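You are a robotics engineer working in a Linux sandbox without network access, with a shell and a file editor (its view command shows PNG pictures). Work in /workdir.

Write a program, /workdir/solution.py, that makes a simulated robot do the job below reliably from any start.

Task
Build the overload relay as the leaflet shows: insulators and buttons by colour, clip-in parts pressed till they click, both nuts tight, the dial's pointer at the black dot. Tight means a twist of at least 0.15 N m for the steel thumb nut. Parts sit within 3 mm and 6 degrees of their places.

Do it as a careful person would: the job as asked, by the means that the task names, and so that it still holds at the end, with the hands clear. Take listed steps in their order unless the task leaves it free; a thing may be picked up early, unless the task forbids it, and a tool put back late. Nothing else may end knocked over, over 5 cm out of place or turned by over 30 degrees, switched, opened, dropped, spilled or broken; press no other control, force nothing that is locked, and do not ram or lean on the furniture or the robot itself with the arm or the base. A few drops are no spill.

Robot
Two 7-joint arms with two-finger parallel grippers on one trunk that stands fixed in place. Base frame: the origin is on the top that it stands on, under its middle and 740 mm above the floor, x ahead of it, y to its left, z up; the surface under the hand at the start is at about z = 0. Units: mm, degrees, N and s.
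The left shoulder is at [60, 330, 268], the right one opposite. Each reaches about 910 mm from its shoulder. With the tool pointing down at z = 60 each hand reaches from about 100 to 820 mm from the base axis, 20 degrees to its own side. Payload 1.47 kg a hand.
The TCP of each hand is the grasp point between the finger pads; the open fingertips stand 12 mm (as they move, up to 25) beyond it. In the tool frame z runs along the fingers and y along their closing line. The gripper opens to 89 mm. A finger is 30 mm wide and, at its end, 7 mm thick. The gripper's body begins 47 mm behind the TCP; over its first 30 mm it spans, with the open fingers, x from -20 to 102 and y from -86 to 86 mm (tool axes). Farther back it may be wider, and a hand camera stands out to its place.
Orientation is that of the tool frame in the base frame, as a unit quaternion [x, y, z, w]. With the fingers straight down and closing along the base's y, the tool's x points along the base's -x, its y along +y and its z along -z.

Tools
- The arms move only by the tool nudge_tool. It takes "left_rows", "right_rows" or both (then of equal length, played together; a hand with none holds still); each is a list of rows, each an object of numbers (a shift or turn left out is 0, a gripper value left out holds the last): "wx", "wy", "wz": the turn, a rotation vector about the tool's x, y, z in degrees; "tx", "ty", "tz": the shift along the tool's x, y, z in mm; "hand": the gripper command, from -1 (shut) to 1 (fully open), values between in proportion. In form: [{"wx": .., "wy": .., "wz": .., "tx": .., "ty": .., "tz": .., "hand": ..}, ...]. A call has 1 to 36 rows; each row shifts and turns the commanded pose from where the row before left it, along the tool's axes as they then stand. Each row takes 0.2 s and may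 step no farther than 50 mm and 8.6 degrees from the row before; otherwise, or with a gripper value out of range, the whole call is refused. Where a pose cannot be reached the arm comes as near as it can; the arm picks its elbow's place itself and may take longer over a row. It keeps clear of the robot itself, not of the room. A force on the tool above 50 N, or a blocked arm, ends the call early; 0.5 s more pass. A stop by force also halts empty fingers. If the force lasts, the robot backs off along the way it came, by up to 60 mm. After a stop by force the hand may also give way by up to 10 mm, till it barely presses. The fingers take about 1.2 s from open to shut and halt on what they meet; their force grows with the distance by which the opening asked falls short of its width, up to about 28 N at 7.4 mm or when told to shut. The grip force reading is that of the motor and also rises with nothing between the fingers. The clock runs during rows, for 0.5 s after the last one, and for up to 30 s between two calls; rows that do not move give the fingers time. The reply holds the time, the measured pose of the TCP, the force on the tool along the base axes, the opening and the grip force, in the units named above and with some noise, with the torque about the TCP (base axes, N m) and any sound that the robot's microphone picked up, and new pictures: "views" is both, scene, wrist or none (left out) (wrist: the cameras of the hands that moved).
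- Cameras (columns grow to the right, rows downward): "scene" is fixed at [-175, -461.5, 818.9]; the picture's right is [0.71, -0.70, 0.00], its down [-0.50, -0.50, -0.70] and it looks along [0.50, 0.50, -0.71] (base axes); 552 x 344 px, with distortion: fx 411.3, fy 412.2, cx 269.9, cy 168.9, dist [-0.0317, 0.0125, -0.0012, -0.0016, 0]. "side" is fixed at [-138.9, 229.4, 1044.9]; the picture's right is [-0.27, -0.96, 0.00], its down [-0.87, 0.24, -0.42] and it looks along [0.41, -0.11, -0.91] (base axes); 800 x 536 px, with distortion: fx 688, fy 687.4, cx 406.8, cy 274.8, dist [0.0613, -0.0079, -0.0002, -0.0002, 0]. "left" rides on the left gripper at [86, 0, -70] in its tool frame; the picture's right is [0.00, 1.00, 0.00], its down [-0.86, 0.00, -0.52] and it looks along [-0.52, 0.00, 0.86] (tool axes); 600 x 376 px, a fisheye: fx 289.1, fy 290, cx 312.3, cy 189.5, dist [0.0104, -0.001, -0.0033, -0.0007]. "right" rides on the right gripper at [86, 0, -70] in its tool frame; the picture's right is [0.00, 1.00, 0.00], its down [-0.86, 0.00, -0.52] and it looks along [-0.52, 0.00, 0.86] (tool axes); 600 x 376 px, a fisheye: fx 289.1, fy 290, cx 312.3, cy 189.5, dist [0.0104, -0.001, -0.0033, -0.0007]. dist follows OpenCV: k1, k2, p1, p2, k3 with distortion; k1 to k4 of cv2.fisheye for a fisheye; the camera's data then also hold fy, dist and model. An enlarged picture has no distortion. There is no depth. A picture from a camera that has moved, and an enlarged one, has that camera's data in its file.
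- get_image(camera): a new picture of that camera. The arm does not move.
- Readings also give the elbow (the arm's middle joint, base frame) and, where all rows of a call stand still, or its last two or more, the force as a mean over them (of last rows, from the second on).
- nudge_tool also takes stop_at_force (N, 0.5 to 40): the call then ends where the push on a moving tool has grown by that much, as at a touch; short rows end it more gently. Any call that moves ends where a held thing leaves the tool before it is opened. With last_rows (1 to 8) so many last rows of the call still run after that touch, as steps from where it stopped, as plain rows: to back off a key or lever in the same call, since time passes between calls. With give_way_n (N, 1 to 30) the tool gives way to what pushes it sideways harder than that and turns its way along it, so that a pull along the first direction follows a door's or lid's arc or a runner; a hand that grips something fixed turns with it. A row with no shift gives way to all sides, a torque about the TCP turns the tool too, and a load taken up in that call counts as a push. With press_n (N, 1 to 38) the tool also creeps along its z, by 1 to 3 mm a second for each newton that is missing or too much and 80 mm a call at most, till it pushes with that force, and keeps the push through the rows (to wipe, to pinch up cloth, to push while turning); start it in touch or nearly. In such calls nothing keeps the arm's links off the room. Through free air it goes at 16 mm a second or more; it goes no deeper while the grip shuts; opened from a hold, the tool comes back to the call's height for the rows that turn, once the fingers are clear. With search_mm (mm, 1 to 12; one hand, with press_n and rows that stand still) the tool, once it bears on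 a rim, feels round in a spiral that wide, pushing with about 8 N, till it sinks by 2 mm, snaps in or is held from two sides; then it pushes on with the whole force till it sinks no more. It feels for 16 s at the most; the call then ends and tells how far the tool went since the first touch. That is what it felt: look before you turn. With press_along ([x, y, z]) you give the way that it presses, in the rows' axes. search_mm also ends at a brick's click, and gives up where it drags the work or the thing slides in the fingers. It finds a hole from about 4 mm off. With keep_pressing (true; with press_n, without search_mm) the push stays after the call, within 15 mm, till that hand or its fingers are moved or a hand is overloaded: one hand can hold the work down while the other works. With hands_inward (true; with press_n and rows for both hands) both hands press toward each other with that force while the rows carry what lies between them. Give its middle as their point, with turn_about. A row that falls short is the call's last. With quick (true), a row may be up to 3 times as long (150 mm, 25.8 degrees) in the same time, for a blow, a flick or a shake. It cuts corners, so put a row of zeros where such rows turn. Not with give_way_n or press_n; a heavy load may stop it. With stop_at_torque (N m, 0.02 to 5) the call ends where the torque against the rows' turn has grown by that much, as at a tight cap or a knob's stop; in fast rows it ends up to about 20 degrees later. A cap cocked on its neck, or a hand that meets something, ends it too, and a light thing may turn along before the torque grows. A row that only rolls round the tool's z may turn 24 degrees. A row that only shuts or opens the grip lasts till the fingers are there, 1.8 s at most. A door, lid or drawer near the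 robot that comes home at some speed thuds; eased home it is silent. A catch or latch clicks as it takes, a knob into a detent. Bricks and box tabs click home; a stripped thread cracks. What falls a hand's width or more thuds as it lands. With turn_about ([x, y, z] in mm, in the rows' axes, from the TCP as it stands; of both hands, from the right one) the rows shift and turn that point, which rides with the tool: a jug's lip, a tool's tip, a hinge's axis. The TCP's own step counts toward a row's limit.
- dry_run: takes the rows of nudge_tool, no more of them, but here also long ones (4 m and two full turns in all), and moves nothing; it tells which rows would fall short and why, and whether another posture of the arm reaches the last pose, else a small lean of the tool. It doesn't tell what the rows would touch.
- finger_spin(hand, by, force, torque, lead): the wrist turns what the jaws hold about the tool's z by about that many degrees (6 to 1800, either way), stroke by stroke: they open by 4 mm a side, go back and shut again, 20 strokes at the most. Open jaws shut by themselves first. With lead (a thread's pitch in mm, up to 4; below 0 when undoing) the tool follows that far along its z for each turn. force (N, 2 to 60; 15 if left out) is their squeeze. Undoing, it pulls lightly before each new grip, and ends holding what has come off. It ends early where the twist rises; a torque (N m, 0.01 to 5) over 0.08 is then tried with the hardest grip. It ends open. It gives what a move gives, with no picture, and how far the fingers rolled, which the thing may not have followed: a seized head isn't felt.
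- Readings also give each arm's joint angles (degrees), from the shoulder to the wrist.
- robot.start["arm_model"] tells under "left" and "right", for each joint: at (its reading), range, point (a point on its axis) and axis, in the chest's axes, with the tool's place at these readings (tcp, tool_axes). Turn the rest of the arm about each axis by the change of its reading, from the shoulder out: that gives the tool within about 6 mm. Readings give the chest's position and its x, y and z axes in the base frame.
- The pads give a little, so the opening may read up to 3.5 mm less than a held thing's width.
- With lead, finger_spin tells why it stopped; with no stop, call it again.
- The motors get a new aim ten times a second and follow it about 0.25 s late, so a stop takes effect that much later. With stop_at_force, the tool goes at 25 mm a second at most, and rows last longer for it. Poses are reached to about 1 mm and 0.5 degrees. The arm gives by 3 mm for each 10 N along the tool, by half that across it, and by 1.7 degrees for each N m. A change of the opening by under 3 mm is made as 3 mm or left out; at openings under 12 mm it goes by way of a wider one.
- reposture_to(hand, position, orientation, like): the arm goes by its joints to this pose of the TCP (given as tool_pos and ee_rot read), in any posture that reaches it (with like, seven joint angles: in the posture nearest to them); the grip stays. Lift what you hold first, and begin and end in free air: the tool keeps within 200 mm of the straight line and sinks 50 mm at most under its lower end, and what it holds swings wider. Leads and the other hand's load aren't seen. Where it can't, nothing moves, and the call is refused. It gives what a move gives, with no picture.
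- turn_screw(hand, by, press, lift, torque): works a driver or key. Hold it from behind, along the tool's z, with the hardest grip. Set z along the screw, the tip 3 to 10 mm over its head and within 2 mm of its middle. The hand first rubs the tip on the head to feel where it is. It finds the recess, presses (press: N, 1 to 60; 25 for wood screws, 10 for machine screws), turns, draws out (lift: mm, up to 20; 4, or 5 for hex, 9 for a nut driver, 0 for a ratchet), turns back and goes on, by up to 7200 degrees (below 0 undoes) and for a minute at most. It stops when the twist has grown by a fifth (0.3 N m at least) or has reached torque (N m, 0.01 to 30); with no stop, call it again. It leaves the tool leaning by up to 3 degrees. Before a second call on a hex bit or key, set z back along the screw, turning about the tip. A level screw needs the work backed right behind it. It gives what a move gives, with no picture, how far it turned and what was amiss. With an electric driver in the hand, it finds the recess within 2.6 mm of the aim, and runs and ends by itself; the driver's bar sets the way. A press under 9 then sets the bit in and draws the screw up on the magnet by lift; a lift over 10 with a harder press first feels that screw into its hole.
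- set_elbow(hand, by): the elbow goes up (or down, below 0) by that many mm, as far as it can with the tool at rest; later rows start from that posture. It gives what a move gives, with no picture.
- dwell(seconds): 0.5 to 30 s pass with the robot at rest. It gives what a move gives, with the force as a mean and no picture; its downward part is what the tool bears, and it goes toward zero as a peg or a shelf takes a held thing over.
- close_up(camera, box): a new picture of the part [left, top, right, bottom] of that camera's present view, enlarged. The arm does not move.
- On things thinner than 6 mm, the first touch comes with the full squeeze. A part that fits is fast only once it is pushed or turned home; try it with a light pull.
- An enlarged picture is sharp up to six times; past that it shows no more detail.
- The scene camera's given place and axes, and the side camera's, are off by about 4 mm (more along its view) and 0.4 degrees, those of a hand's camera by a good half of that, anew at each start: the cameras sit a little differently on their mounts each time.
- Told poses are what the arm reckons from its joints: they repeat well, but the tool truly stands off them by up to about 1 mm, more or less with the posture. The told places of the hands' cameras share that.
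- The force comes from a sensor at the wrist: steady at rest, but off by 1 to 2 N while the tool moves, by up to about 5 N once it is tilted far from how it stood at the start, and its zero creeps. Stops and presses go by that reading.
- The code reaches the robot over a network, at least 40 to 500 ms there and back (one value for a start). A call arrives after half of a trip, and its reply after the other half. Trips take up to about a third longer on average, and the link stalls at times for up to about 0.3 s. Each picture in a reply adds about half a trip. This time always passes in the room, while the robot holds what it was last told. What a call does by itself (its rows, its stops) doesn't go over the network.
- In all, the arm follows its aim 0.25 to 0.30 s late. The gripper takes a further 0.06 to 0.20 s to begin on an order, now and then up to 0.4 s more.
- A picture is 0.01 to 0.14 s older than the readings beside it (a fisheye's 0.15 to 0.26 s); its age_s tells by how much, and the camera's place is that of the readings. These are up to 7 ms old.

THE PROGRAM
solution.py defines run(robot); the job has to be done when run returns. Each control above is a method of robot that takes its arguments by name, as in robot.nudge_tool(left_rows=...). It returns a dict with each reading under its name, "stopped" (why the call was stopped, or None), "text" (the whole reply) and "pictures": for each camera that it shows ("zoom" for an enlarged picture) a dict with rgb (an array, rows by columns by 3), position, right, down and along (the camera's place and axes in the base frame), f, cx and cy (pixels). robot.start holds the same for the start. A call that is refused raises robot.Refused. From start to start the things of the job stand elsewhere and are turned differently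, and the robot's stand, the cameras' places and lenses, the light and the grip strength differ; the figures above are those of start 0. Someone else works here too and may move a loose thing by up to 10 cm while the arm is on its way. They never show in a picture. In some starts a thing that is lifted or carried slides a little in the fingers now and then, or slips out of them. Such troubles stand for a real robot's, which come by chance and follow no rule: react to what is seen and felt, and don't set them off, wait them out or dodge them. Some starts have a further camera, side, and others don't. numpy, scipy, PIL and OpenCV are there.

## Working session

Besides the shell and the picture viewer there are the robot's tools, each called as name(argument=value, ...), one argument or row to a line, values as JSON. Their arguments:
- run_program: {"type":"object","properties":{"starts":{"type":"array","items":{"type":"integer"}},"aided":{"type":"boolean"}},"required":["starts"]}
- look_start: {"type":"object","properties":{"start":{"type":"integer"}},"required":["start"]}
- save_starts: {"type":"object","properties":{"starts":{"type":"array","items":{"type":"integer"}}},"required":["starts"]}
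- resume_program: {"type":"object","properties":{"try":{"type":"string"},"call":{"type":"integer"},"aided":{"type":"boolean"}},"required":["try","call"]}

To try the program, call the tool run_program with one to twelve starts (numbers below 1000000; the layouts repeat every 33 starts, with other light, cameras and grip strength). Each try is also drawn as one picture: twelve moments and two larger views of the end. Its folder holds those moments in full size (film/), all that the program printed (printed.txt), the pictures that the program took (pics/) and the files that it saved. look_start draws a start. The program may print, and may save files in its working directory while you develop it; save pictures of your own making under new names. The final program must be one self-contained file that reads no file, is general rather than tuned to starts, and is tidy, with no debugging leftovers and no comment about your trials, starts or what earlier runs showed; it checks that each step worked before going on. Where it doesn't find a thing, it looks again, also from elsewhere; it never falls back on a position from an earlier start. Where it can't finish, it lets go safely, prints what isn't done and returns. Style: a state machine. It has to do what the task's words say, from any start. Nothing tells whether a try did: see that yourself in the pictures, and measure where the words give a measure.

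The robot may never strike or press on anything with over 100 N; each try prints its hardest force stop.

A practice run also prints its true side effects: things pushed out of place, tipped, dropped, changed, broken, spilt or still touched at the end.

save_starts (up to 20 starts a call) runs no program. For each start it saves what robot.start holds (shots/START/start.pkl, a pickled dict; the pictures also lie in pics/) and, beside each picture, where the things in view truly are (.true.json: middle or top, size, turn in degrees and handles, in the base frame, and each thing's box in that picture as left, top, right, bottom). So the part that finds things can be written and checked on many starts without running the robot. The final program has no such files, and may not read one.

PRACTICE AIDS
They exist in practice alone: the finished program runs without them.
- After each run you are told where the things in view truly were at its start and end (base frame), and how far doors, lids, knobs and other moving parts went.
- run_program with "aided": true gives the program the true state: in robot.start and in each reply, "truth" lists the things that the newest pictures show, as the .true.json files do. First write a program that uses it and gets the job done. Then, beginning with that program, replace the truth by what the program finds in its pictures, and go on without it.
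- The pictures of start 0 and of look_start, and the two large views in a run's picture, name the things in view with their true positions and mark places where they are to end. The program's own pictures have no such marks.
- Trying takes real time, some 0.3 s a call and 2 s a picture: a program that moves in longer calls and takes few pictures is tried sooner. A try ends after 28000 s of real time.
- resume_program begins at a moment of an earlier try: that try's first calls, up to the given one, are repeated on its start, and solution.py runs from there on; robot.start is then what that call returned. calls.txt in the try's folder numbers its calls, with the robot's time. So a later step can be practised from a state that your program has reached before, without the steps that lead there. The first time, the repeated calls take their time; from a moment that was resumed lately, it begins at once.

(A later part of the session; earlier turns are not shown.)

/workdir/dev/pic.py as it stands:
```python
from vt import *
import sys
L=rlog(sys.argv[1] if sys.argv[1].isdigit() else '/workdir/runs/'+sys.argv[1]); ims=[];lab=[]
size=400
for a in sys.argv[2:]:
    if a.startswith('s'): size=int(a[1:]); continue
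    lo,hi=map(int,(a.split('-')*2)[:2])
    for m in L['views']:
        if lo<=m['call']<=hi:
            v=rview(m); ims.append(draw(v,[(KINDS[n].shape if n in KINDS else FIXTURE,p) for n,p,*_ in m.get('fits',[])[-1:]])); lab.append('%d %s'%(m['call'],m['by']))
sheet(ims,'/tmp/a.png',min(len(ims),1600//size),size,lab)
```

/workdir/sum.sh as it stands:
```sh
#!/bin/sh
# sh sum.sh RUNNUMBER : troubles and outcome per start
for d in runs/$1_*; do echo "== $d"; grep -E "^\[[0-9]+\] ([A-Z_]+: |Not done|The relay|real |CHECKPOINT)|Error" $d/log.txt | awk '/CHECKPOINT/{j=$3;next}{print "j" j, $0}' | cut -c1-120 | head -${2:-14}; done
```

run_program(
  starts=[160,162,168,171,180,161,101,104,132,136,140,155],
)

```text
start 160: the program ran to its end; ended at 2181 s after 1313 calls; force stops 0; side effects: none; picture: runs/041_start160/film.png
truly, at the start (base frame, mm): red insulator middle [73.0, -126.0, 4.0], turned 85.0 degrees; yellow insulator middle [287.0, -368.0, 4.0], turned 136.0 degrees; blue insulator middle [128.0, -215.0, 4.0], turned -3.0 degrees; red phase barrier middle [405.0, 249.0, 17.0], turned -97.0 degrees; red phase barrier middle [400.0, 205.0, 17.0], turned -97.0 degrees; white trip bar middle [313.0, 291.0, -4.0], turned 83.0 degrees; grey relay cover middle [325.0, -201.0, 12.0], turned 172.0 degrees; bimetal heater middle [222.0, 110.0, 1.0], turned -56.0 degrees; copper pin middle [232.0, -197.0, 27.0], turned -97.0 degrees; bimetal heater middle [147.0, -92.0, 1.0], turned -10.0 degrees; copper pin middle [227.0, -241.0, 27.0], turned -97.0 degrees; bimetal heater middle [234.0, 210.0, 1.0], turned 126.0 degrees; copper pin middle [222.0, -285.0, 27.0], turned -97.0 degrees; grey contact block middle [311.0, 112.0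, 4.0], turned -146.0 degrees; steel thumb nut middle [174.0, -383.0, -2.0], turned -48.0 degrees; steel thumb nut middle [159.0, -447.0, -2.0], turned -139.0 degrees
truly, at the end (base frame, mm): red insulator middle [249.0, -7.0, 39.0], turned 18.0 degrees; yellow insulator middle [244.0, -47.0, 39.0], turned 84.0 degrees; blue insulator middle [239.0, -87.0, 39.0], turned -40.0 degrees; red phase barrier middle [283.0, -31.0, 24.0], turned 84.0 degrees; red phase barrier middle [278.0, -71.0, 24.0], turned 83.0 degrees; white trip bar middle [280.0, -52.0, 46.0], turned 84.0 degrees; grey relay cover middle [299.0, -54.0, 48.0], turned -96.0 degrees; bimetal heater middle [285.0, -12.0, 29.0], turned 83.0 degrees; copper pin middle [249.0, -7.0, 34.0], turned 142.0 degrees; bimetal heater middle [281.0, -51.0, 29.0], turned -97.0 degrees; copper pin middle [244.0, -47.0, 34.0], turned -174.0 degrees; bimetal heater middle [276.0, -91.0, 29.0], turned 83.0 degrees; copper pin middle [240.0, -87.0, 34.0], turned -173.0 degrees; grey contact block middle [321.0, -58.0, 37.0], turned -97.0 degrees; steel thumb nut middle [327.0, -1.0, 63.0], turned 117.0 degrees; steel thumb nut middle [315.0, -111.0, 63.0], turned -31.0 degrees
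The relay is built.

start 162: the program ran to its end; ended at 2148 s after 1324 calls; force stops 0; side effects: none; picture: runs/041_start162/film.png
truly, at the start (base frame, mm): red insulator middle [159.0, -110.0, 7.0], turned -41.0 degrees; yellow insulator middle [169.0, -155.0, 1.0], turned -92.0 degrees; blue insulator middle [137.0, -29.0, 7.0], turned -100.0 degrees; red phase barrier middle [391.0, 397.0, 20.0], turned -92.0 degrees; red phase barrier middle [389.0, 353.0, 20.0], turned -92.0 degrees; white trip bar middle [125.0, 175.0, -1.0], turned 150.0 degrees; grey relay cover middle [371.0, -152.0, 15.0], turned 88.0 degrees; bimetal heater middle [200.0, 11.0, 4.0], turned 15.0 degrees; copper pin middle [251.0, -60.0, 30.0], turned -92.0 degrees; bimetal heater middle [426.0, 489.0, 4.0], turned -107.0 degrees; copper pin middle [249.0, -104.0, 30.0], turned -92.0 degrees; bimetal heater middle [176.0, 288.0, 4.0], turned 86.0 degrees; copper pin middle [247.0, -148.0, 30.0], turned -92.0 degrees; grey contact block middle [429.0, 22.0, 7.0], turned -99.0 degrees; steel thumb nut middle [282.0, -263.0, 2.0], turned -178.0 degrees; steel thumb nut middle [172.0, -269.0, 2.0], turned 40.0 degrees
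truly, at the end (base frame, mm): red insulator middle [255.0, 131.0, 42.0], turned 153.0 degrees; yellow insulator middle [253.0, 91.0, 42.0], turned -18.0 degrees; blue insulator middle [251.0, 51.0, 42.0], turned 119.0 degrees; red phase barrier middle [291.0, 109.0, 27.0], turned -92.0 degrees; red phase barrier middle [289.0, 69.0, 27.0], turned 88.0 degrees; white trip bar middle [289.0, 90.0, 49.0], turned 87.0 degrees; grey relay cover middle [308.0, 89.0, 51.0], turned -93.0 degrees; bimetal heater middle [291.0, 130.0, 32.0], turned 88.0 degrees; copper pin middle [255.0, 131.0, 37.0], turned 178.0 degrees; bimetal heater middle [288.0, 50.0, 32.0], turned 88.0 degrees; copper pin middle [253.0, 91.0, 37.0], turned 58.0 degrees; bimetal heater middle [289.0, 90.0, 32.0], turned 87.0 degrees; copper pin middle [251.0, 51.0, 37.0], turned 152.0 degrees; grey contact block middle [330.0, 86.0, 40.0], turned -92.0 degrees; steel thumb nut middle [328.0, 33.0, 67.0], turned -40.0 degrees; steel thumb nut middle [332.0, 143.0, 67.0], turned -30.0 degrees
The relay is built.

start 168: the program ran to its end; ended at 2593 s after 1313 calls; force stops 0; side effects: none; picture: runs/041_start168/film.png
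truly, at the start (base frame, mm): red insulator middle [263.0, -360.0, 9.0], turned 140.0 degrees; yellow insulator middle [254.0, -446.0, 9.0], turned 165.0 degrees; blue insulator middle [242.0, -282.0, 9.0], turned 99.0 degrees; red phase barrier middle [302.0, 154.0, 22.0], turned -86.0 degrees; red phase barrier middle [305.0, 110.0, 22.0], turned -86.0 degrees; white trip bar middle [61.0, -172.0, 1.0], turned -98.0 degrees; grey relay cover middle [333.0, -359.0, 17.0], turned 96.0 degrees; bimetal heater middle [171.0, -283.0, 6.0], turned 67.0 degrees; copper pin middle [211.0, -315.0, 32.0], turned -86.0 degrees; bimetal heater middle [359.0, 105.0, 6.0], turned -134.0 degrees; copper pin middle [214.0, -359.0, 32.0], turned -86.0 degrees; bimetal heater middle [379.0, -40.0, 6.0], turned -119.0 degrees; copper pin middle [216.0, -403.0, 32.0], turned -86.0 degrees; grey contact block middle [252.0, 2.0, 9.0], turned 151.0 degrees; steel thumb nut middle [161.0, -514.0, 3.0], turned -169.0 degrees; steel thumb nut middle [206.0, -473.0, 3.0], turned 98.0 degrees
truly, at the end (base frame, mm): red insulator middle [194.0, -125.0, 44.0], turned -63.0 degrees; yellow insulator middle [196.0, -165.0, 44.0], turned -25.0 degrees; blue insulator middle [199.0, -205.0, 44.0], turned 58.0 degrees; red phase barrier middle [232.0, -143.0, 29.0], turned -87.0 degrees; red phase barrier middle [234.0, -182.0, 29.0], turned 93.0 degrees; white trip bar middle [233.0, -162.0, 51.0], turned 93.0 degrees; grey relay cover middle [252.0, -162.0, 53.0], turned -87.0 degrees; bimetal heater middle [235.0, -203.0, 34.0], turned 93.0 degrees; copper pin middle [194.0, -125.0, 39.0], turned 47.0 degrees; bimetal heater middle [230.0, -123.0, 34.0], turned 93.0 degrees; copper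 pin middle [196.0, -165.0, 39.0], turned -70.0 degrees; bimetal heater middle [233.0, -163.0, 34.0], turned -86.0 degrees; copper pin middle [199.0, -205.0, 39.0], turned 63.0 degrees; grey contact block middle [273.0, -162.0, 42.0], turned -87.0 degrees; steel thumb nut middle [270.0, -105.0, 68.0], turned 47.0 degrees; steel thumb nut middle [276.0, -215.0, 68.0], turned 91.0 degrees
The relay is built.

start 171: the program ran to its end; ended at 1482 s after 1005 calls; force stops 0; side effects: none; picture: runs/041_start171/film.png
truly, at the start (base frame, mm): red insulator middle [30.0, -205.0, 6.0], turned 47.0 degrees; yellow insulator middle [92.0, -224.0, 6.0], turned 7.0 degrees; blue insulator middle [211.0, -274.0, 0.0], turned 83.0 degrees; red phase barrier middle [359.0, 251.0, 19.0], turned -85.0 degrees; red phase barrier middle [363.0, 207.0, 19.0], turned -85.0 degrees; white trip bar middle [162.0, 157.0, -2.0], turned -83.0 degrees; grey relay cover middle [403.0, -230.0, 14.0], turned -118.0 degrees; bimetal heater middle [395.0, -53.0, 3.0], turned -177.0 degrees; copper pin middle [279.0, -221.0, 29.0], turned -85.0 degrees; bimetal heater middle [218.0, 195.0, 3.0], turned -127.0 degrees; copper pin middle [283.0, -265.0, 29.0], turned -85.0 degrees; bimetal heater middle [341.0, 80.0, 3.0], turned 111.0 degrees; copper pin middle [287.0, -308.0, 29.0], turned -85.0 degrees; grey contact block middle [457.0, 169.0, 6.0], turned 177.0 degrees; steel thumb nut middle [52.0, -255.0, 0.0], turned -22.0 degrees; steel thumb nut middle [350.0, -341.0, 0.0], turned -165.0 degrees
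truly, at the end (base frame, mm): red insulator middle [257.0, -31.0, 41.0], turned -68.0 degrees; yellow insulator middle [261.0, -71.0, 41.0], turned 63.0 degrees; blue insulator middle [265.0, -111.0, 41.0], turned 132.0 degrees; red phase barrier middle [296.0, -48.0, 26.0], turned 95.0 degrees; red phase barrier middle [300.0, -88.0, 26.0], turned 95.0 degrees; white trip bar middle [297.0, -67.0, 48.0], turned 95.0 degrees; grey relay cover middle [315.0, -67.0, 50.0], turned -85.0 degrees; bimetal heater middle [294.0, -28.0, 31.0], turned -85.0 degrees; copper pin middle [258.0, -31.0, 36.0], turned 124.0 degrees; bimetal heater middle [297.0, -68.0, 31.0], turned -85.0 degrees; copper pin middle [261.0, -71.0, 36.0], turned 109.0 degrees; bimetal heater middle [301.0, -108.0, 31.0], turned -86.0 degrees; copper pin middle [264.0, -111.0, 36.0], turned 125.0 degrees; grey contact block middle [338.0, -67.0, 39.0], turned -85.0 degrees; steel thumb nut middle [52.0, -255.0, 0.0], turned -22.0 degrees; steel thumb nut middle [333.0, -10.0, 65.0], turned -139.0 degrees
Not done: thumb nut, red button, blue button, dial

start 180: the program ran to its end; ended at 1914 s after 1258 calls; force stops 0; side effects: none; picture: runs/041_start180/film.png
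truly, at the start (base frame, mm): red insulator middle [28.0, -151.0, 12.0], turned 136.0 degrees; yellow insulator middle [62.0, -207.0, 12.0], turned -15.0 degrees; blue insulator middle [123.0, -2.0, 12.0], turned 93.0 degrees; red phase barrier middle [294.0, 316.0, 25.0], turned -83.0 degrees; red phase barrier middle [299.0, 273.0, 25.0], turned -83.0 degrees; white trip bar middle [183.0, 305.0, 4.0], turned 126.0 degrees; grey relay cover middle [432.0, -388.0, 19.0], turned -65.0 degrees; bimetal heater middle [248.0, 206.0, 9.0], turned -140.0 degrees; copper pin middle [228.0, -157.0, 35.0], turned -83.0 degrees; bimetal heater middle [295.0, 373.0, 9.0], turned -120.0 degrees; copper pin middle [233.0, -201.0, 35.0], turned -83.0 degrees; bimetal heater middle [382.0, 41.0, 9.0], turned 107.0 degrees; copper pin middle [238.0, -245.0, 35.0], turned -83.0 degrees; grey contact block middle [157.0, 172.0, 12.0], turned -24.0 degrees; steel thumb nut middle [153.0, -363.0, 6.0], turned -3.0 degrees; steel thumb nut middle [150.0, -322.0, 6.0], turned 5.0 degrees
truly, at the end (base frame, mm): red insulator middle [201.0, 32.0, 47.0], turned -94.0 degrees; yellow insulator middle [205.0, -8.0, 47.0], turned 155.0 degrees; blue insulator middle [210.0, -48.0, 47.0], turned 73.0 degrees; red phase barrier middle [239.0, 16.0, 32.0], turned -83.0 degrees; red phase barrier middle [244.0, -24.0, 32.0], turned -83.0 degrees; white trip bar middle [241.0, -5.0, 54.0], turned -83.0 degrees; grey relay cover middle [260.0, -2.0, 55.0], turned -83.0 degrees; bimetal heater middle [241.0, -4.0, 37.0], turned -83.0 degrees; copper pin middle [201.0, 32.0, 42.0], turned 113.0 degrees; bimetal heater middle [237.0, 36.0, 37.0], turned 96.0 degrees; copper pin middle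 [205.0, -8.0, 42.0], turned 34.0 degrees; bimetal heater middle [246.0, -43.0, 37.0], turned -83.0 degrees; copper pin middle [210.0, -48.0, 42.0], turned 145.0 degrees; grey contact block middle [282.0, -1.0, 44.0], turned -83.0 degrees; steel thumb nut middle [275.0, 56.0, 71.0], turned 4.0 degrees; steel thumb nut middle [288.0, -54.0, 71.0], turned 70.0 degrees
The relay is built.

start 161: the program ran to its end; ended at 1887 s after 1225 calls; force stops 0; side effects: none; picture: runs/041_start161/film.png
truly, at the start (base frame, mm): red insulator middle [259.0, -260.0, 6.0], turned -52.0 degrees; yellow insulator middle [111.0, -105.0, 6.0], turned -11.0 degrees; blue insulator middle [171.0, -56.0, 6.0], turned 104.0 degrees; red phase barrier middle [348.0, 360.0, 19.0], turned -84.0 degrees; red phase barrier middle [353.0, 316.0, 19.0], turned -84.0 degrees; white trip bar middle [130.0, 95.0, -2.0], turned 179.0 degrees; grey relay cover middle [379.0, -154.0, 14.0], turned 79.0 degrees; bimetal heater middle [405.0, 171.0, 3.0], turned 70.0 degrees; copper pin middle [280.0, -114.0, 29.0], turned -84.0 degrees; bimetal heater middle [430.0, 117.0, 3.0], turned 78.0 degrees; copper pin middle [284.0, -157.0, 29.0], turned -84.0 degrees; bimetal heater middle [162.0, 170.0, 3.0], turned -34.0 degrees; copper pin middle [289.0, -201.0, 29.0], turned -84.0 degrees; grey contact block middle [243.0, 296.0, 6.0], turned -97.0 degrees; steel thumb nut middle [166.0, -301.0, 1.0], turned -29.0 degrees; steel thumb nut middle [170.0, -441.0, 1.0], turned 156.0 degrees
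truly, at the end (base frame, mm): red insulator middle [254.0, 76.0, 42.0], turned 151.0 degrees; yellow insulator middle [258.0, 36.0, 42.0], turned 39.0 degrees; blue insulator middle [263.0, -4.0, 42.0], turned 141.0 degrees; red phase barrier middle [293.0, 60.0, 26.0], turned -84.0 degrees; red phase barrier middle [297.0, 20.0, 26.0], turned -84.0 degrees; white trip bar middle [295.0, 41.0, 49.0], turned 96.0 degrees; grey relay cover middle [314.0, 41.0, 50.0], turned -84.0 degrees; bimetal heater middle [290.0, 80.0, 32.0], turned 96.0 degrees; copper pin middle [254.0, 76.0, 37.0], turned 125.0 degrees; bimetal heater middle [294.0, 40.0, 32.0], turned 96.0 degrees; copper pin middle [258.0, 36.0, 37.0], turned 109.0 degrees; bimetal heater middle [299.0, 0.0, 32.0], turned 96.0 degrees; copper pin middle [262.0, -4.0, 37.0], turned 141.0 degrees; grey contact block middle [335.0, 42.0, 39.0], turned -84.0 degrees; steel thumb nut middle [329.0, 99.0, 66.0], turned -106.0 degrees; steel thumb nut middle [340.0, -11.0, 66.0], turned -55.0 degrees
The relay is built.

start 101: the program ran to its end; ended at 1968 s after 994 calls; force stops 0; side effects: ol cover is still touched; ol nut0 is still touched; picture: runs/041_start101/film.png
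truly, at the start (base frame, mm): red insulator middle [151.0, -250.0, 11.0], turned -121.0 degrees; yellow insulator middle [491.0, -302.0, 11.0], turned -69.0 degrees; blue insulator middle [425.0, -209.0, 11.0], turned -106.0 degrees; red phase barrier middle [404.0, 221.0, 24.0], turned -87.0 degrees; red phase barrier middle [407.0, 177.0, 24.0], turned -87.0 degrees; white trip bar middle [210.0, 80.0, 3.0], turned 135.0 degrees; grey relay cover middle [179.0, -480.0, 19.0], turned 40.0 degrees; bimetal heater middle [155.0, -111.0, 8.0], turned -130.0 degrees; copper pin middle [310.0, -248.0, 34.0], turned -87.0 degrees; bimetal heater middle [323.0, 205.0, 8.0], turned 100.0 degrees; copper pin middle [313.0, -292.0, 34.0], turned -87.0 degrees; bimetal heater middle [285.0, 82.0, 8.0], turned 170.0 degrees; copper pin middle [315.0, -336.0, 34.0], turned -87.0 degrees; grey contact block middle [431.0, 64.0, 11.0], turned 165.0 degrees; steel thumb nut middle [400.0, -387.0, 5.0], turned -50.0 degrees; steel thumb nut middle [431.0, -446.0, 5.0], turned -93.0 degrees
truly, at the end (base frame, mm): red insulator middle [82.0, 533.0, 285.0], turned 93.0 degrees; yellow insulator middle [82.0, 499.0, 264.0], turned 98.0 degrees; blue insulator middle [82.0, 465.0, 243.0], turned -71.0 degrees; red phase barrier middle [122.0, 519.0, 271.0], turned 90.0 degrees; red phase barrier middle [122.0, 485.0, 250.0], turned -90.0 degrees; white trip bar middle [115.0, 490.0, 278.0], turned -90.0 degrees; grey relay cover middle [134.0, 488.0, 284.0], turned -90.0 degrees; bimetal heater middle [120.0, 533.0, 286.0], turned 90.0 degrees; copper pin middle [83.0, 536.0, 282.0], turned -89.0 degrees; bimetal heater middle [120.0, 500.0, 265.0], turned -90.0 degrees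; copper pin middle [83.0, 502.0, 261.0], turned -89.0 degrees; bimetal heater middle [120.0, 466.0, 244.0], turned -90.0 degrees; copper pin middle [84.0, 468.0, 239.0], turned -21.0 degrees; grey contact block middle [157.0, 488.0, 279.0], turned -90.0 degrees; steel thumb nut middle [150.0, 523.0, 331.0], turned 170.0 degrees; steel thumb nut middle [431.0, -446.0, 5.0], turned -93.0 degrees
Not done: thumb nut, thumb nut, red button, blue button, dia

start 104: the program ran to its end; ended at 2364 s after 1173 calls; force stops 0; side effects: none; picture: runs/041_start104/film.png
truly, at the start (base frame, mm): red insulator middle [268.0, -161.0, 19.0], turned -180.0 degrees; yellow insulator middle [371.0, -181.0, 11.0], turned -33.0 degrees; blue insulator middle [183.0, -35.0, 11.0], turned 89.0 degrees; red phase barrier middle [353.0, 353.0, 24.0], turned -83.0 degrees; red phase barrier middle [358.0, 310.0, 24.0], turned -83.0 degrees; white trip bar middle [455.0, -33.0, 3.0], turned 110.0 degrees; grey relay cover middle [483.0, -249.0, 18.0], turned -43.0 degrees; bimetal heater middle [145.0, -65.0, 8.0], turned 177.0 degrees; copper pin middle [290.0, -121.0, 34.0], turned -83.0 degrees; bimetal heater middle [315.0, 222.0, 8.0], turned 175.0 degrees; copper pin middle [295.0, -164.0, 34.0], turned -83.0 degrees; bimetal heater middle [230.0, 294.0, 8.0], turned 64.0 degrees; copper pin middle [301.0, -208.0, 34.0], turned -83.0 degrees; grey contact block middle [414.0, 157.0, 11.0], turned 42.0 degrees; steel thumb nut middle [159.0, -190.0, 5.0], turned -19.0 degrees; steel thumb nut middle [340.0, -354.0, 5.0], turned 14.0 degrees
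truly, at the end (base frame, mm): red insulator middle [262.0, 68.0, 46.0], turned -108.0 degrees; yellow insulator middle [266.0, 29.0, 46.0], turned 162.0 degrees; blue insulator middle [271.0, -11.0, 46.0], turned -128.0 degrees; red phase barrier middle [300.0, 53.0, 31.0], turned -83.0 degrees; red phase barrier middle [305.0, 13.0, 31.0], turned 97.0 degrees; white trip bar middle [303.0, 32.0, 53.0], turned -83.0 degrees; grey relay cover middle [321.0, 35.0, 54.0], turned -83.0 degrees; bimetal heater middle [298.0, 73.0, 36.0], turned 97.0 degrees; copper pin middle [261.0, 68.0, 41.0], turned -111.0 degrees; bimetal heater middle [307.0, -7.0, 36.0], turned -83.0 degrees; copper pin middle [266.0, 29.0, 41.0], turned -127.0 degrees; bimetal heater middle [302.0, 33.0, 36.0], turned -83.0 degrees; copper pin middle [271.0, -11.0, 41.0], turned -96.0 degrees; grey contact block middle [343.0, 36.0, 43.0], turned -83.0 degrees; steel thumb nut middle [349.0, -17.0, 70.0], turned -6.0 degrees; steel thumb nut middle [336.0, 93.0, 70.0], turned 127.0 degrees
The relay is built.

start 132: the program ran to its end; ended at 1834 s after 1164 calls; force stops 0; side effects: none; picture: runs/041_start132/film.png
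truly, at the start (base frame, mm): red insulator middle [181.0, -68.0, 9.0], turned 142.0 degrees; yellow insulator middle [147.0, -49.0, 9.0], turned -48.0 degrees; blue insulator middle [323.0, -12.0, 9.0], turned 18.0 degrees; red phase barrier middle [367.0, 442.0, 22.0], turned -89.0 degrees; red phase barrier middle [367.0, 398.0, 22.0], turned -89.0 degrees; white trip bar middle [319.0, 539.0, 1.0], turned 6.0 degrees; grey relay cover middle [404.0, -129.0, 17.0], turned 154.0 degrees; bimetal heater middle [290.0, 274.0, 6.0], turned 59.0 degrees; copper pin middle [254.0, -23.0, 32.0], turned -89.0 degrees; bimetal heater middle [410.0, 287.0, 6.0], turned -23.0 degrees; copper pin middle [255.0, -67.0, 32.0], turned -89.0 degrees; bimetal heater middle [155.0, 17.0, 6.0], turned 109.0 degrees; copper pin middle [255.0, -111.0, 32.0], turned -89.0 degrees; grey contact block middle [39.0, 185.0, 9.0], turned -87.0 degrees; steel thumb nut middle [118.0, -157.0, 3.0], turned -76.0 degrees; steel thumb nut middle [211.0, -320.0, 3.0], turned -147.0 degrees
truly, at the end (base frame, mm): red insulator middle [245.0, 168.0, 44.0], turned 158.0 degrees; yellow insulator middle [246.0, 128.0, 44.0], turned -76.0 degrees; blue insulator middle [247.0, 87.0, 44.0], turned -156.0 degrees; red phase barrier middle [283.0, 148.0, 29.0], turned -89.0 degrees; red phase barrier middle [283.0, 108.0, 29.0], turned 91.0 degrees; white trip bar middle [283.0, 129.0, 51.0], turned 91.0 degrees; grey relay cover middle [302.0, 128.0, 53.0], turned -89.0 degrees; bimetal heater middle [282.0, 168.0, 34.0], turned 91.0 degrees; copper pin middle [246.0, 168.0, 39.0], turned 45.0 degrees; bimetal heater middle [283.0, 88.0, 34.0], turned 91.0 degrees; copper pin middle [246.0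, 128.0, 39.0], turned 151.0 degrees; bimetal heater middle [283.0, 128.0, 34.0], turned 91.0 degrees; copper pin middle [247.0, 88.0, 39.0], turned -135.0 degrees; grey contact block middle [323.0, 127.0, 42.0], turned -89.0 degrees; steel thumb nut middle [322.0, 184.0, 68.0], turned 155.0 degrees; steel thumb nut middle [324.0, 74.0, 68.0], turned 40.0 degrees
The relay is built.

start 136: the program ran to its end; ended at 2103 s after 1178 calls; force stops 0; side effects: ol reset is still touched; picture: runs/041_start136/film.png
truly, at the start (base frame, mm): red insulator middle [18.0, -141.0, 10.0], turned -115.0 degrees; yellow insulator middle [59.0, -230.0, 10.0], turned -127.0 degrees; blue insulator middle [118.0, -37.0, 10.0], turned 99.0 degrees; red phase barrier middle [344.0, 307.0, 23.0], turned -96.0 degrees; red phase barrier middle [340.0, 263.0, 23.0], turned -96.0 degrees; white trip bar middle [482.0, 231.0, 2.0], turned 89.0 degrees; grey relay cover middle [272.0, -195.0, 18.0], turned -99.0 degrees; bimetal heater middle [98.0, 12.0, 7.0], turned 81.0 degrees; copper pin middle [179.0, -142.0, 33.0], turned -96.0 degrees; bimetal heater middle [358.0, 114.0, 7.0], turned 31.0 degrees; copper pin middle [175.0, -186.0, 33.0], turned -96.0 degrees; bimetal heater middle [322.0, -28.0, 7.0], turned -34.0 degrees; copper pin middle [171.0, -230.0, 33.0], turned -96.0 degrees; grey contact block middle [236.0, 173.0, 10.0], turned -82.0 degrees; steel thumb nut middle [188.0, -360.0, 4.0], turned 7.0 degrees; steel thumb nut middle [153.0, -475.0, 4.0], turned 71.0 degrees
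truly, at the end (base frame, mm): red insulator middle [193.0, 49.0, 45.0], turned -163.0 degrees; yellow insulator middle [189.0, 9.0, 45.0], turned 88.0 degrees; blue insulator middle [185.0, -31.0, 45.0], turned 127.0 degrees; red phase barrier middle [228.0, 25.0, 30.0], turned -96.0 degrees; red phase barrier middle [224.0, -15.0, 30.0], turned -96.0 degrees; white trip bar middle [226.0, 5.0, 52.0], turned -96.0 degrees; grey relay cover middle [244.0, 3.0, 54.0], turned -96.0 degrees; bimetal heater middle [225.0, 6.0, 35.0], turned -96.0 degrees; copper pin middle [193.0, 49.0, 40.0], turned -97.0 degrees; bimetal heater middle [221.0, -34.0, 35.0], turned 84.0 degrees; copper pin middle [189.0, 9.0, 40.0], turned -156.0 degrees; bimetal heater middle [229.0, 45.0, 35.0], turned -96.0 degrees; copper pin middle [185.0, -31.0, 40.0], turned -173.0 degrees; grey contact block middle [265.0, 0.0, 43.0], turned -96.0 degrees; steel thumb nut middle [271.0, 56.0, 69.0], turned -100.0 degrees; steel thumb nut middle [260.0, -53.0, 69.0], turned -117.0 degrees
Not done: blue button, dial

start 140: the program ran to its end; ended at 1859 s after 1135 calls; force stops 0; side effects: none; picture: runs/041_start140/film.png
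truly, at the start (base frame, mm): red insulator middle [190.0, -113.0, 8.0], turned -168.0 degrees; yellow insulator middle [139.0, -225.0, 8.0], turned 34.0 degrees; blue insulator middle [196.0, -61.0, 8.0], turned 171.0 degrees; red phase barrier middle [371.0, 357.0, 21.0], turned -84.0 degrees; red phase barrier middle [375.0, 313.0, 21.0], turned -84.0 degrees; white trip bar middle [371.0, 212.0, 0.0], turned 94.0 degrees; grey relay cover middle [407.0, -149.0, 15.0], turned -87.0 degrees; bimetal heater middle [188.0, 37.0, 5.0], turned -167.0 degrees; copper pin middle [298.0, -116.0, 31.0], turned -84.0 degrees; bimetal heater middle [310.0, -72.0, 5.0], turned -119.0 degrees; copper pin middle [302.0, -160.0, 31.0], turned -84.0 degrees; bimetal heater middle [169.0, 247.0, 5.0], turned -33.0 degrees; copper pin middle [307.0, -203.0, 31.0], turned -84.0 degrees; grey contact block middle [303.0, 440.0, 8.0], turned -152.0 degrees; steel thumb nut middle [58.0, -166.0, 2.0], turned 32.0 degrees; steel thumb nut middle [232.0, -359.0, 2.0], turned -71.0 degrees
truly, at the end (base frame, mm): red insulator middle [274.0, 74.0, 43.0], turned 130.0 degrees; yellow insulator middle [278.0, 33.0, 43.0], turned -38.0 degrees; blue insulator middle [282.0, -6.0, 43.0], turned 149.0 degrees; red phase barrier middle [313.0, 57.0, 28.0], turned 96.0 degrees; red phase barrier middle [316.0, 17.0, 28.0], turned -84.0 degrees; white trip bar middle [314.0, 38.0, 50.0], turned -84.0 degrees; grey relay cover middle [332.0, 39.0, 51.0], turned -84.0 degrees; bimetal heater middle [310.0, 77.0, 33.0], turned 96.0 degrees; copper pin middle [274.0, 73.0, 38.0], turned -144.0 degrees; bimetal heater middle [314.0, 37.0, 33.0], turned 96.0 degrees; copper pin middle [278.0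, 34.0, 38.0], turned 52.0 degrees; bimetal heater middle [318.0, -3.0, 33.0], turned -84.0 degrees; copper pin middle [282.0, -6.0, 38.0], turned 21.0 degrees; grey contact block middle [355.0, 39.0, 40.0], turned -85.0 degrees; steel thumb nut middle [360.0, -14.0, 67.0], turned 174.0 degrees; steel thumb nut middle [349.0, 96.0, 67.0], turned 120.0 degrees
The relay is built.

start 155: the program ran to its end; ended at 1888 s after 1189 calls; force stops 0; side effects: none; picture: runs/041_start155/film.png
truly, at the start (base frame, mm): red insulator middle [440.0, -312.0, 4.0], turned 39.0 degrees; yellow insulator middle [331.0, -406.0, 4.0], turned 108.0 degrees; blue insulator middle [454.0, -145.0, 4.0], turned 10.0 degrees; red phase barrier middle [129.0, 157.0, 17.0], turned -49.0 degrees; red phase barrier middle [157.0, 124.0, 17.0], turned -49.0 degrees; white trip bar middle [-64.0, -68.0, -4.0], turned -45.0 degrees; grey relay cover middle [491.0, -252.0, 11.0], turned -50.0 degrees; bimetal heater middle [416.0, -75.0, 1.0], turned 146.0 degrees; copper pin middle [338.0, -273.0, 27.0], turned -49.0 degrees; bimetal heater middle [156.0, 29.0, 1.0], turned 106.0 degrees; copper pin middle [367.0, -306.0, 27.0], turned -49.0 degrees; bimetal heater middle [68.0, 54.0, 1.0], turned -58.0 degrees; copper pin middle [396.0, -340.0, 27.0], turned -49.0 degrees; grey contact block middle [85.0, -139.0, 4.0], turned 175.0 degrees; steel thumb nut middle [455.0, -356.0, -2.0], turned -48.0 degrees; steel thumb nut middle [364.0, -510.0, -2.0], turned 42.0 degrees
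truly, at the end (base frame, mm): red insulator middle [210.0, -131.0, 39.0], turned -51.0 degrees; yellow insulator middle [236.0, -161.0, 39.0], turned 33.0 degrees; blue insulator middle [262.0, -192.0, 39.0], turned -115.0 degrees; red phase barrier middle [251.0, -122.0, 24.0], turned 130.0 degrees; red phase barrier middle [277.0, -153.0, 24.0], turned -50.0 degrees; white trip bar middle [264.0, -137.0, 46.0], turned -50.0 degrees; grey relay cover middle [278.0, -126.0, 47.0], turned -50.0 degrees; bimetal heater middle [238.0, -107.0, 29.0], turned -50.0 degrees; copper pin middle [210.0, -131.0, 34.0], turned 84.0 degrees; bimetal heater middle [290.0, -168.0, 29.0], turned -50.0 degrees; copper pin middle [236.0, -161.0, 34.0], turned -5.0 degrees; bimetal heater middle [264.0, -138.0, 29.0], turned 130.0 degrees; copper pin middle [262.0, -192.0, 34.0], turned -156.0 degrees; grey contact block middle [296.0, -113.0, 36.0], turned -50.0 degrees; steel thumb nut middle [330.0, -153.0, 63.0], turned -149.0 degrees; steel thumb nut middle [259.0, -69.0, 63.0], turned -18.0 degrees
The relay is built.
```

```bash
cd /workdir; sh sum.sh 041 9 | grep -v "real \|The relay"
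```

```text
== runs/041_start101
j5 [337] PICK: the trip bar is not where it was
j13 [762] CHECK: the cover does not sit in its place
j13 [804] CHECK: the cover does not sit in its place
j14 [943] CHECK: the thumb nut does not sit in its place
j14 [962] SET_DOWN: there is no room to set the thumb nut down
j14 [963] SET_DOWN: there is no room to set the thumb nut down
j14 [964] SET_DOWN: there is no room to set the thumb nut down
j14 [965] SET_DOWN: there is no room to set the thumb nut down
j14 [966] SET_DOWN: there is no room to set the thumb nut down
== runs/041_start104
j6 [387] REGRIP: the right arm was stopped on its way
j11 [643] AIM: the left arm was stopped on its way
== runs/041_start132
j6 [394] SET_DOWN: the right arm was stopped on its way
j16 [959] PICK: the red button is not where it was
== runs/041_start136
j17 [1148] AIM: there is no free way for the left arm
j17 [1149] AIM: there is no free way for the left arm
j17 [1150] AIM: there is no free way for the left arm
j17 [1151] SET_DOWN: there is no free way for the left arm
j17 [1152] SET_DOWN: there is no free way for the left arm
j17 [1153] SET_DOWN: there is no free way for the left arm
j17 [1154] SET_DOWN: there is no free way for the left arm
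j17 [1155] SET_DOWN: there is no free way for the left arm
j17 [1156] SET_DOWN: there is no free way for the left arm
== runs/041_start140
j4 [311] PICK: the heater is not where it was
== runs/041_start155
== runs/041_start160
j3 [242] PICK: the heater is not where it was
j17 [1152] INSERT: the blue button does not go in
j17 [1176] INSERT: the blue button does not go in
j17 [1194] INSERT: the right hand met something on its way
== runs/041_start161
j5 [338] PICK: the fingers did not close on the trip bar
j14 [762] SET_DOWN: the right arm was stopped on its way
== runs/041_start162
j1 [109] PICK: the left hand was stopped on its way
j3 [242] PICK: the heater is not where it was
j6 [483] PICK: the right hand was stopped on its way
== runs/041_start168
j10 [662] INSERT: the red insulator does not go in
j10 [681] INSERT: the red insulator does not go in
j10 [702] INSERT: the red insulator does not go in
== runs/041_start171
j2 [197] PICK: the heater is not where it was
j15 [969] CHOOSE: no hand can take the thumb nut
j15 [979] CHOOSE: no hand can take the thumb nut
j15 [982] CHOOSE: no hand can take the thumb nut
j15 [987] CHOOSE: no hand can take the thumb nut
j15 [990] CHOOSE: no hand can take the thumb nut
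j15 [993] Not done: thumb nut, red button, blue button, dial
== runs/041_start180
j7 [488] PICK: the left hand was stopped on its way
j13 [773] PICK: the fingers did not close on the cover
j13 [800] PICK: the right hand was stopped on its way
```

```bash
cd /workdir && awk '{c=substr($1,2)+0} c>=725 && c<=962' runs/041_start101/log.txt | grep -v "text: None\|in hand 1\|  gap \|seen " | sed -E 's/ +/ /g' | cut -c1-150
```

```text
[736] REFUSED reposture_to it found no way there; nothing moved [ 22. -18. -0. 151. 45. 25. -67.]
[736] REFUSED reposture_to it found no way there; nothing moved [ 16. -17. -1. 150. 59. 16. -66.]
[748] fixture right 0.95 [ 0.1 -0.21 -0.28] 0.59 [-0.53 0.28 -0.01] [-0.03 -0.03 -0.02]
[749] fixture left 0.79 [-0.89 -0.68 -1.35] 0.76 [ 0.14 -0.02 -0.02] [-0.19 -0.05 0.11]
[751] in hand 2 1 [0.82, 0.84] [0.04 0.03 0.05] [-0.2 -0.3 -0.1]
[752] corrected [-0.2 0.6 17.1] [0.2 0.1 0.2] [-0. -0. -2.] -0.022 gap 26.0 
[753] touch [-1.4 0.5 0.2] [ 0. 0.2 -0.3] [-0. -0. 0.] -0.056 gap 26.0 stopped in row 8 (right hand): the force on the tool changed by as muc 
[754] press 5 give [-1. 0.5 0.2] [ 0. 0.2 -0.3] [-1. 0. 4.] -0.093 gap 26.0 
[759] fixture right 0.89 [ 0.07 -0.32 -0.03] 0.63 [-0.45 0.53 -0.01] [ 0.07 -0.12 0.07]
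[760] fixture left 0.73 [ 2.83 0.05 -0.59] 0.21 [-0.04 -0.36 0.01] [-0. -0.17 -0.25]
[762] seated 45 0.68 [-4.17 0.42 -0.55] [-0. 0.1 -0.4]
[762] CHECK: the cover does not sit in its place
[770] CHECKPOINT 13
[770] pick cover right FIT 26 0.0 40 [ 41. -15. 0. 144. -0. 50. 128.]
[790] fixture right 0.95 [-0.08 -0.06 0.04] 0.68 [-0.26 0.12 -0.01] [ 0.01 0.07 -0.03]
[791] fixture left 0.6 [ 1.91 -1.7 -2.72] 0.46 [-0.78 -0.7 -0.01] [-0.52 0.23 -0.01]
[793] in hand 2 36 [0.74, 0.47] [-0.56 -0.29 -0.15] [ 0.3 -0.2 0. ]
[794] corrected [-0.4 -0. 16.4] [0.1 0.4 0. ] [-0. -0. -2.] 0.0 gap 26.0 
[795] touch [-0.6 1. 0.2] [ 0.2 -0.1 0. ] [-1. -1. 0.] 0.001 gap 26.0 stopped in row 7 (right hand): the force on the tool changed by as muc 
[796] press 5 give [-0.4 1. 0.1] [ 0.2 -0.1 0. ] [-1. 0. 3.] -0.02 gap 26.0 
[801] fixture right 0.87 [0.03 0.16 0.41] 0.77 [-0.16 0.08 -0.02] [ 0.05 -0. -0.31]
[802] fixture left 0.82 [ 1.85 -1.48 -2.48] 0.26 [-0.15 -0.81 0.01] [-0.45 0.24 0.21]
[804] seated 45 0.71 [-2.9 0.77 0.88] [ 0.2 -0.3 0.1]
[804] CHECK: the cover does not sit in its place
[812] CHECKPOINT 13
[812] pick cover left FIT 26 0.0 40 [ 57. 10. 0. 116. -0. 54. -30.]
[837] fixture left 0.95 [ 0.25 -0.47 -0.6 ] 0.88 [-0.24 0.18 -0.01] [-0.11 -0.01 0.19]
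[838] fixture right 0.84 [-0.37 0.1 -0.49] 0.66 [-0.46 0.03 -0.02] [-0.17 0.02 -0.11]
[840] in hand 2 1 [0.83, 0.82] [-0.04 -0.19 -0.28] [ 0.1 -0.1 -0. ]
[841] corrected [-0.1 -0.7 16.6] [-0.2 0. 0. ] [-0. -0. -2.] -0.01 gap 26.0 
[842] touch [0.4 1.1 0. ] [ 0.2 -0. 0. ] [-0. -0. 0.] -0.01 gap 26.0 stopped in row 7 (left hand): the force on the tool changed by as much 
[843] press 5 give [ 0.5 0.9 -0.1] [-0. -0. 0.] [0. 0. 4.] -0.029 gap 26.0 
[848] fixture left 0.94 [ 0.03 -0.65 -0.63] 0.83 [-0.18 0.16 -0.02] [-0.19 -0.02 0.12]
[849] fixture right 0.9 [-0.34 0.3 -0.35] 0.59 [-0.43 0.02 -0. ] [-0.07 -0.07 -0.14]
[851] seated 1 0.81 [ 0.24 0.67 -0.29] [-0.1 0.1 0.2]
[851] CHECKPOINT 14
[851] pick thumb nut right FIT 21.3 0.0 35.3 [-10. -11. -0. 153. 0. 38. 51.]
[877] fixture right 0.88 [-0.28 -0.22 -0.23] 0.7 [-0. 0.21 -0.03] [-0.15 -0.18 -0. ]
[878] fixture left 0.89 [-1.42 -0.66 -0.53] 0.74 [ 0.24 0.37 -0.02] [-0.06 0.03 0.24]
[880] in hand 2 1 [0.89, 0.95] [-0.08 -0.1 0.8 ] [ 0. -0.4 -0. ]
[881] corrected [ 0.4 -1.3 13.2] [ -0.7 0.3 120.4] [-0. -0. -0.] -0.01 gap 21.6 
[882] touch [ 0.6 -1. 6.2] [ -0.7 0.3 119.8] [-0. -0. 0.] 0.0 gap 21.6 stopped in row 4 (right hand): the force on the tool changed by as muc 
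[883] press 5 give [ 0.5 -1.1 6.2] [ -0.6 0.4 119.9] [-2. -1. 6.] -0.0 gap 21.6 
[883] rolls -18 240 -18 192
[887] stroke 0.10 [-0. -0.5 6. ] [ -0.2 0.1 -54.3] [-3. 1. -0.] 0.01 gap 21.6 
[891] stroke 0.10 [0.5 0.5 4.9] [ -0.5 -0.1 -54. ] [-2. -2. -0.] -0.019 gap 22.0 
[895] stroke 0.10 [0.1 0.7 4.3] [ -0. 0.2 -54.1] [-1. 0. -0.] -0.03 gap 21.2 
[899] stroke 0.10 [ 0.5 -0.3 3.2] [ 0.1 0.3 -54.1] [-1. -1. -0.] -0.031 gap 21.6 
[903] stroke 0.10 [ 0.1 -0.2 3.7] [ -0.2 0.2 -54. ] [-1. -0. -0.] -0.03 gap 22.0 
[907] stroke 0.10 [-0.2 -0. 3.3] [ -0.1 0.1 -54.3] [-0. -0. -0.] -0.03 gap 21.2 
[911] stroke 0.10 [0.4 0.3 2.6] [ -0.3 0.3 -54.2] [-0. -1. -0.] 0.01 gap 21.6 
[915] stroke 0.10 [ 0.3 -0.6 2.1] [ -0.5 -0. -54.2] [-0. 0. -1.] -0.04 gap 22.0 
[919] stroke 0.10 [ 0.5 -0.4 1. ] [ -0. 0.2 -54.3] [-1. -0. -1.] -0.04 gap 21.2 
[923] stroke 0.10 [0.3 0.1 0.9] [ -0.4 0.1 -54.2] [-0. -0. -0.] -0.04 gap 21.6 
[927] stroke 0.10 [ 0.2 -0.4 -0.3] [ -0.3 0.2 -53.9] [-1. 0. -0.] -0.04 gap 22.0 
[931] stroke 0.10 [0.2 0.7 0.8] [ 0.1 0.4 93.5] [-1. -1. -0.] -0.12 gap 20.8 stopped in row 6 (right hand): the torque grew by the amount asked; th 
[935] stroke 0.30 [0.6 0.6 1.8] [ 0.2 -0.3 115.9] [-0. -1. 0.] -0.08 gap 21.2 stopped in row 8 (right hand): the torque grew by the amount asked; th 
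[940] fixture right 0.85 [-0.23 -0.07 0.06] 0.68 [ 0.03 0.09 -0.01] [ 0.13 -0.18 -0.34]
[941] fixture left 0.78 [ 3. -0.46 -0.23] 0.23 [-0.34 -1.28 0.02] [ 0.02 -0.13 0.31]
[943] seated 45 0.6 [ 1.35 -3.26 -3.58] [-0.8 -1.3 -1.1]
[943] CHECK: the thumb nut does not sit in its place
[950] CHECKPOINT 14
[950] pick thumb nut left FIT 21.3 4.0 35.3 [ 54. 12. 0. 112. -9. 64. 135.]
[962] SET_DOWN: there is no room to set the thumb nut down
```

```bash
cd /workdir/dev && python pic.py 041_start101 s500 760 762 941 943 940 942
```

```text
(no output)
```

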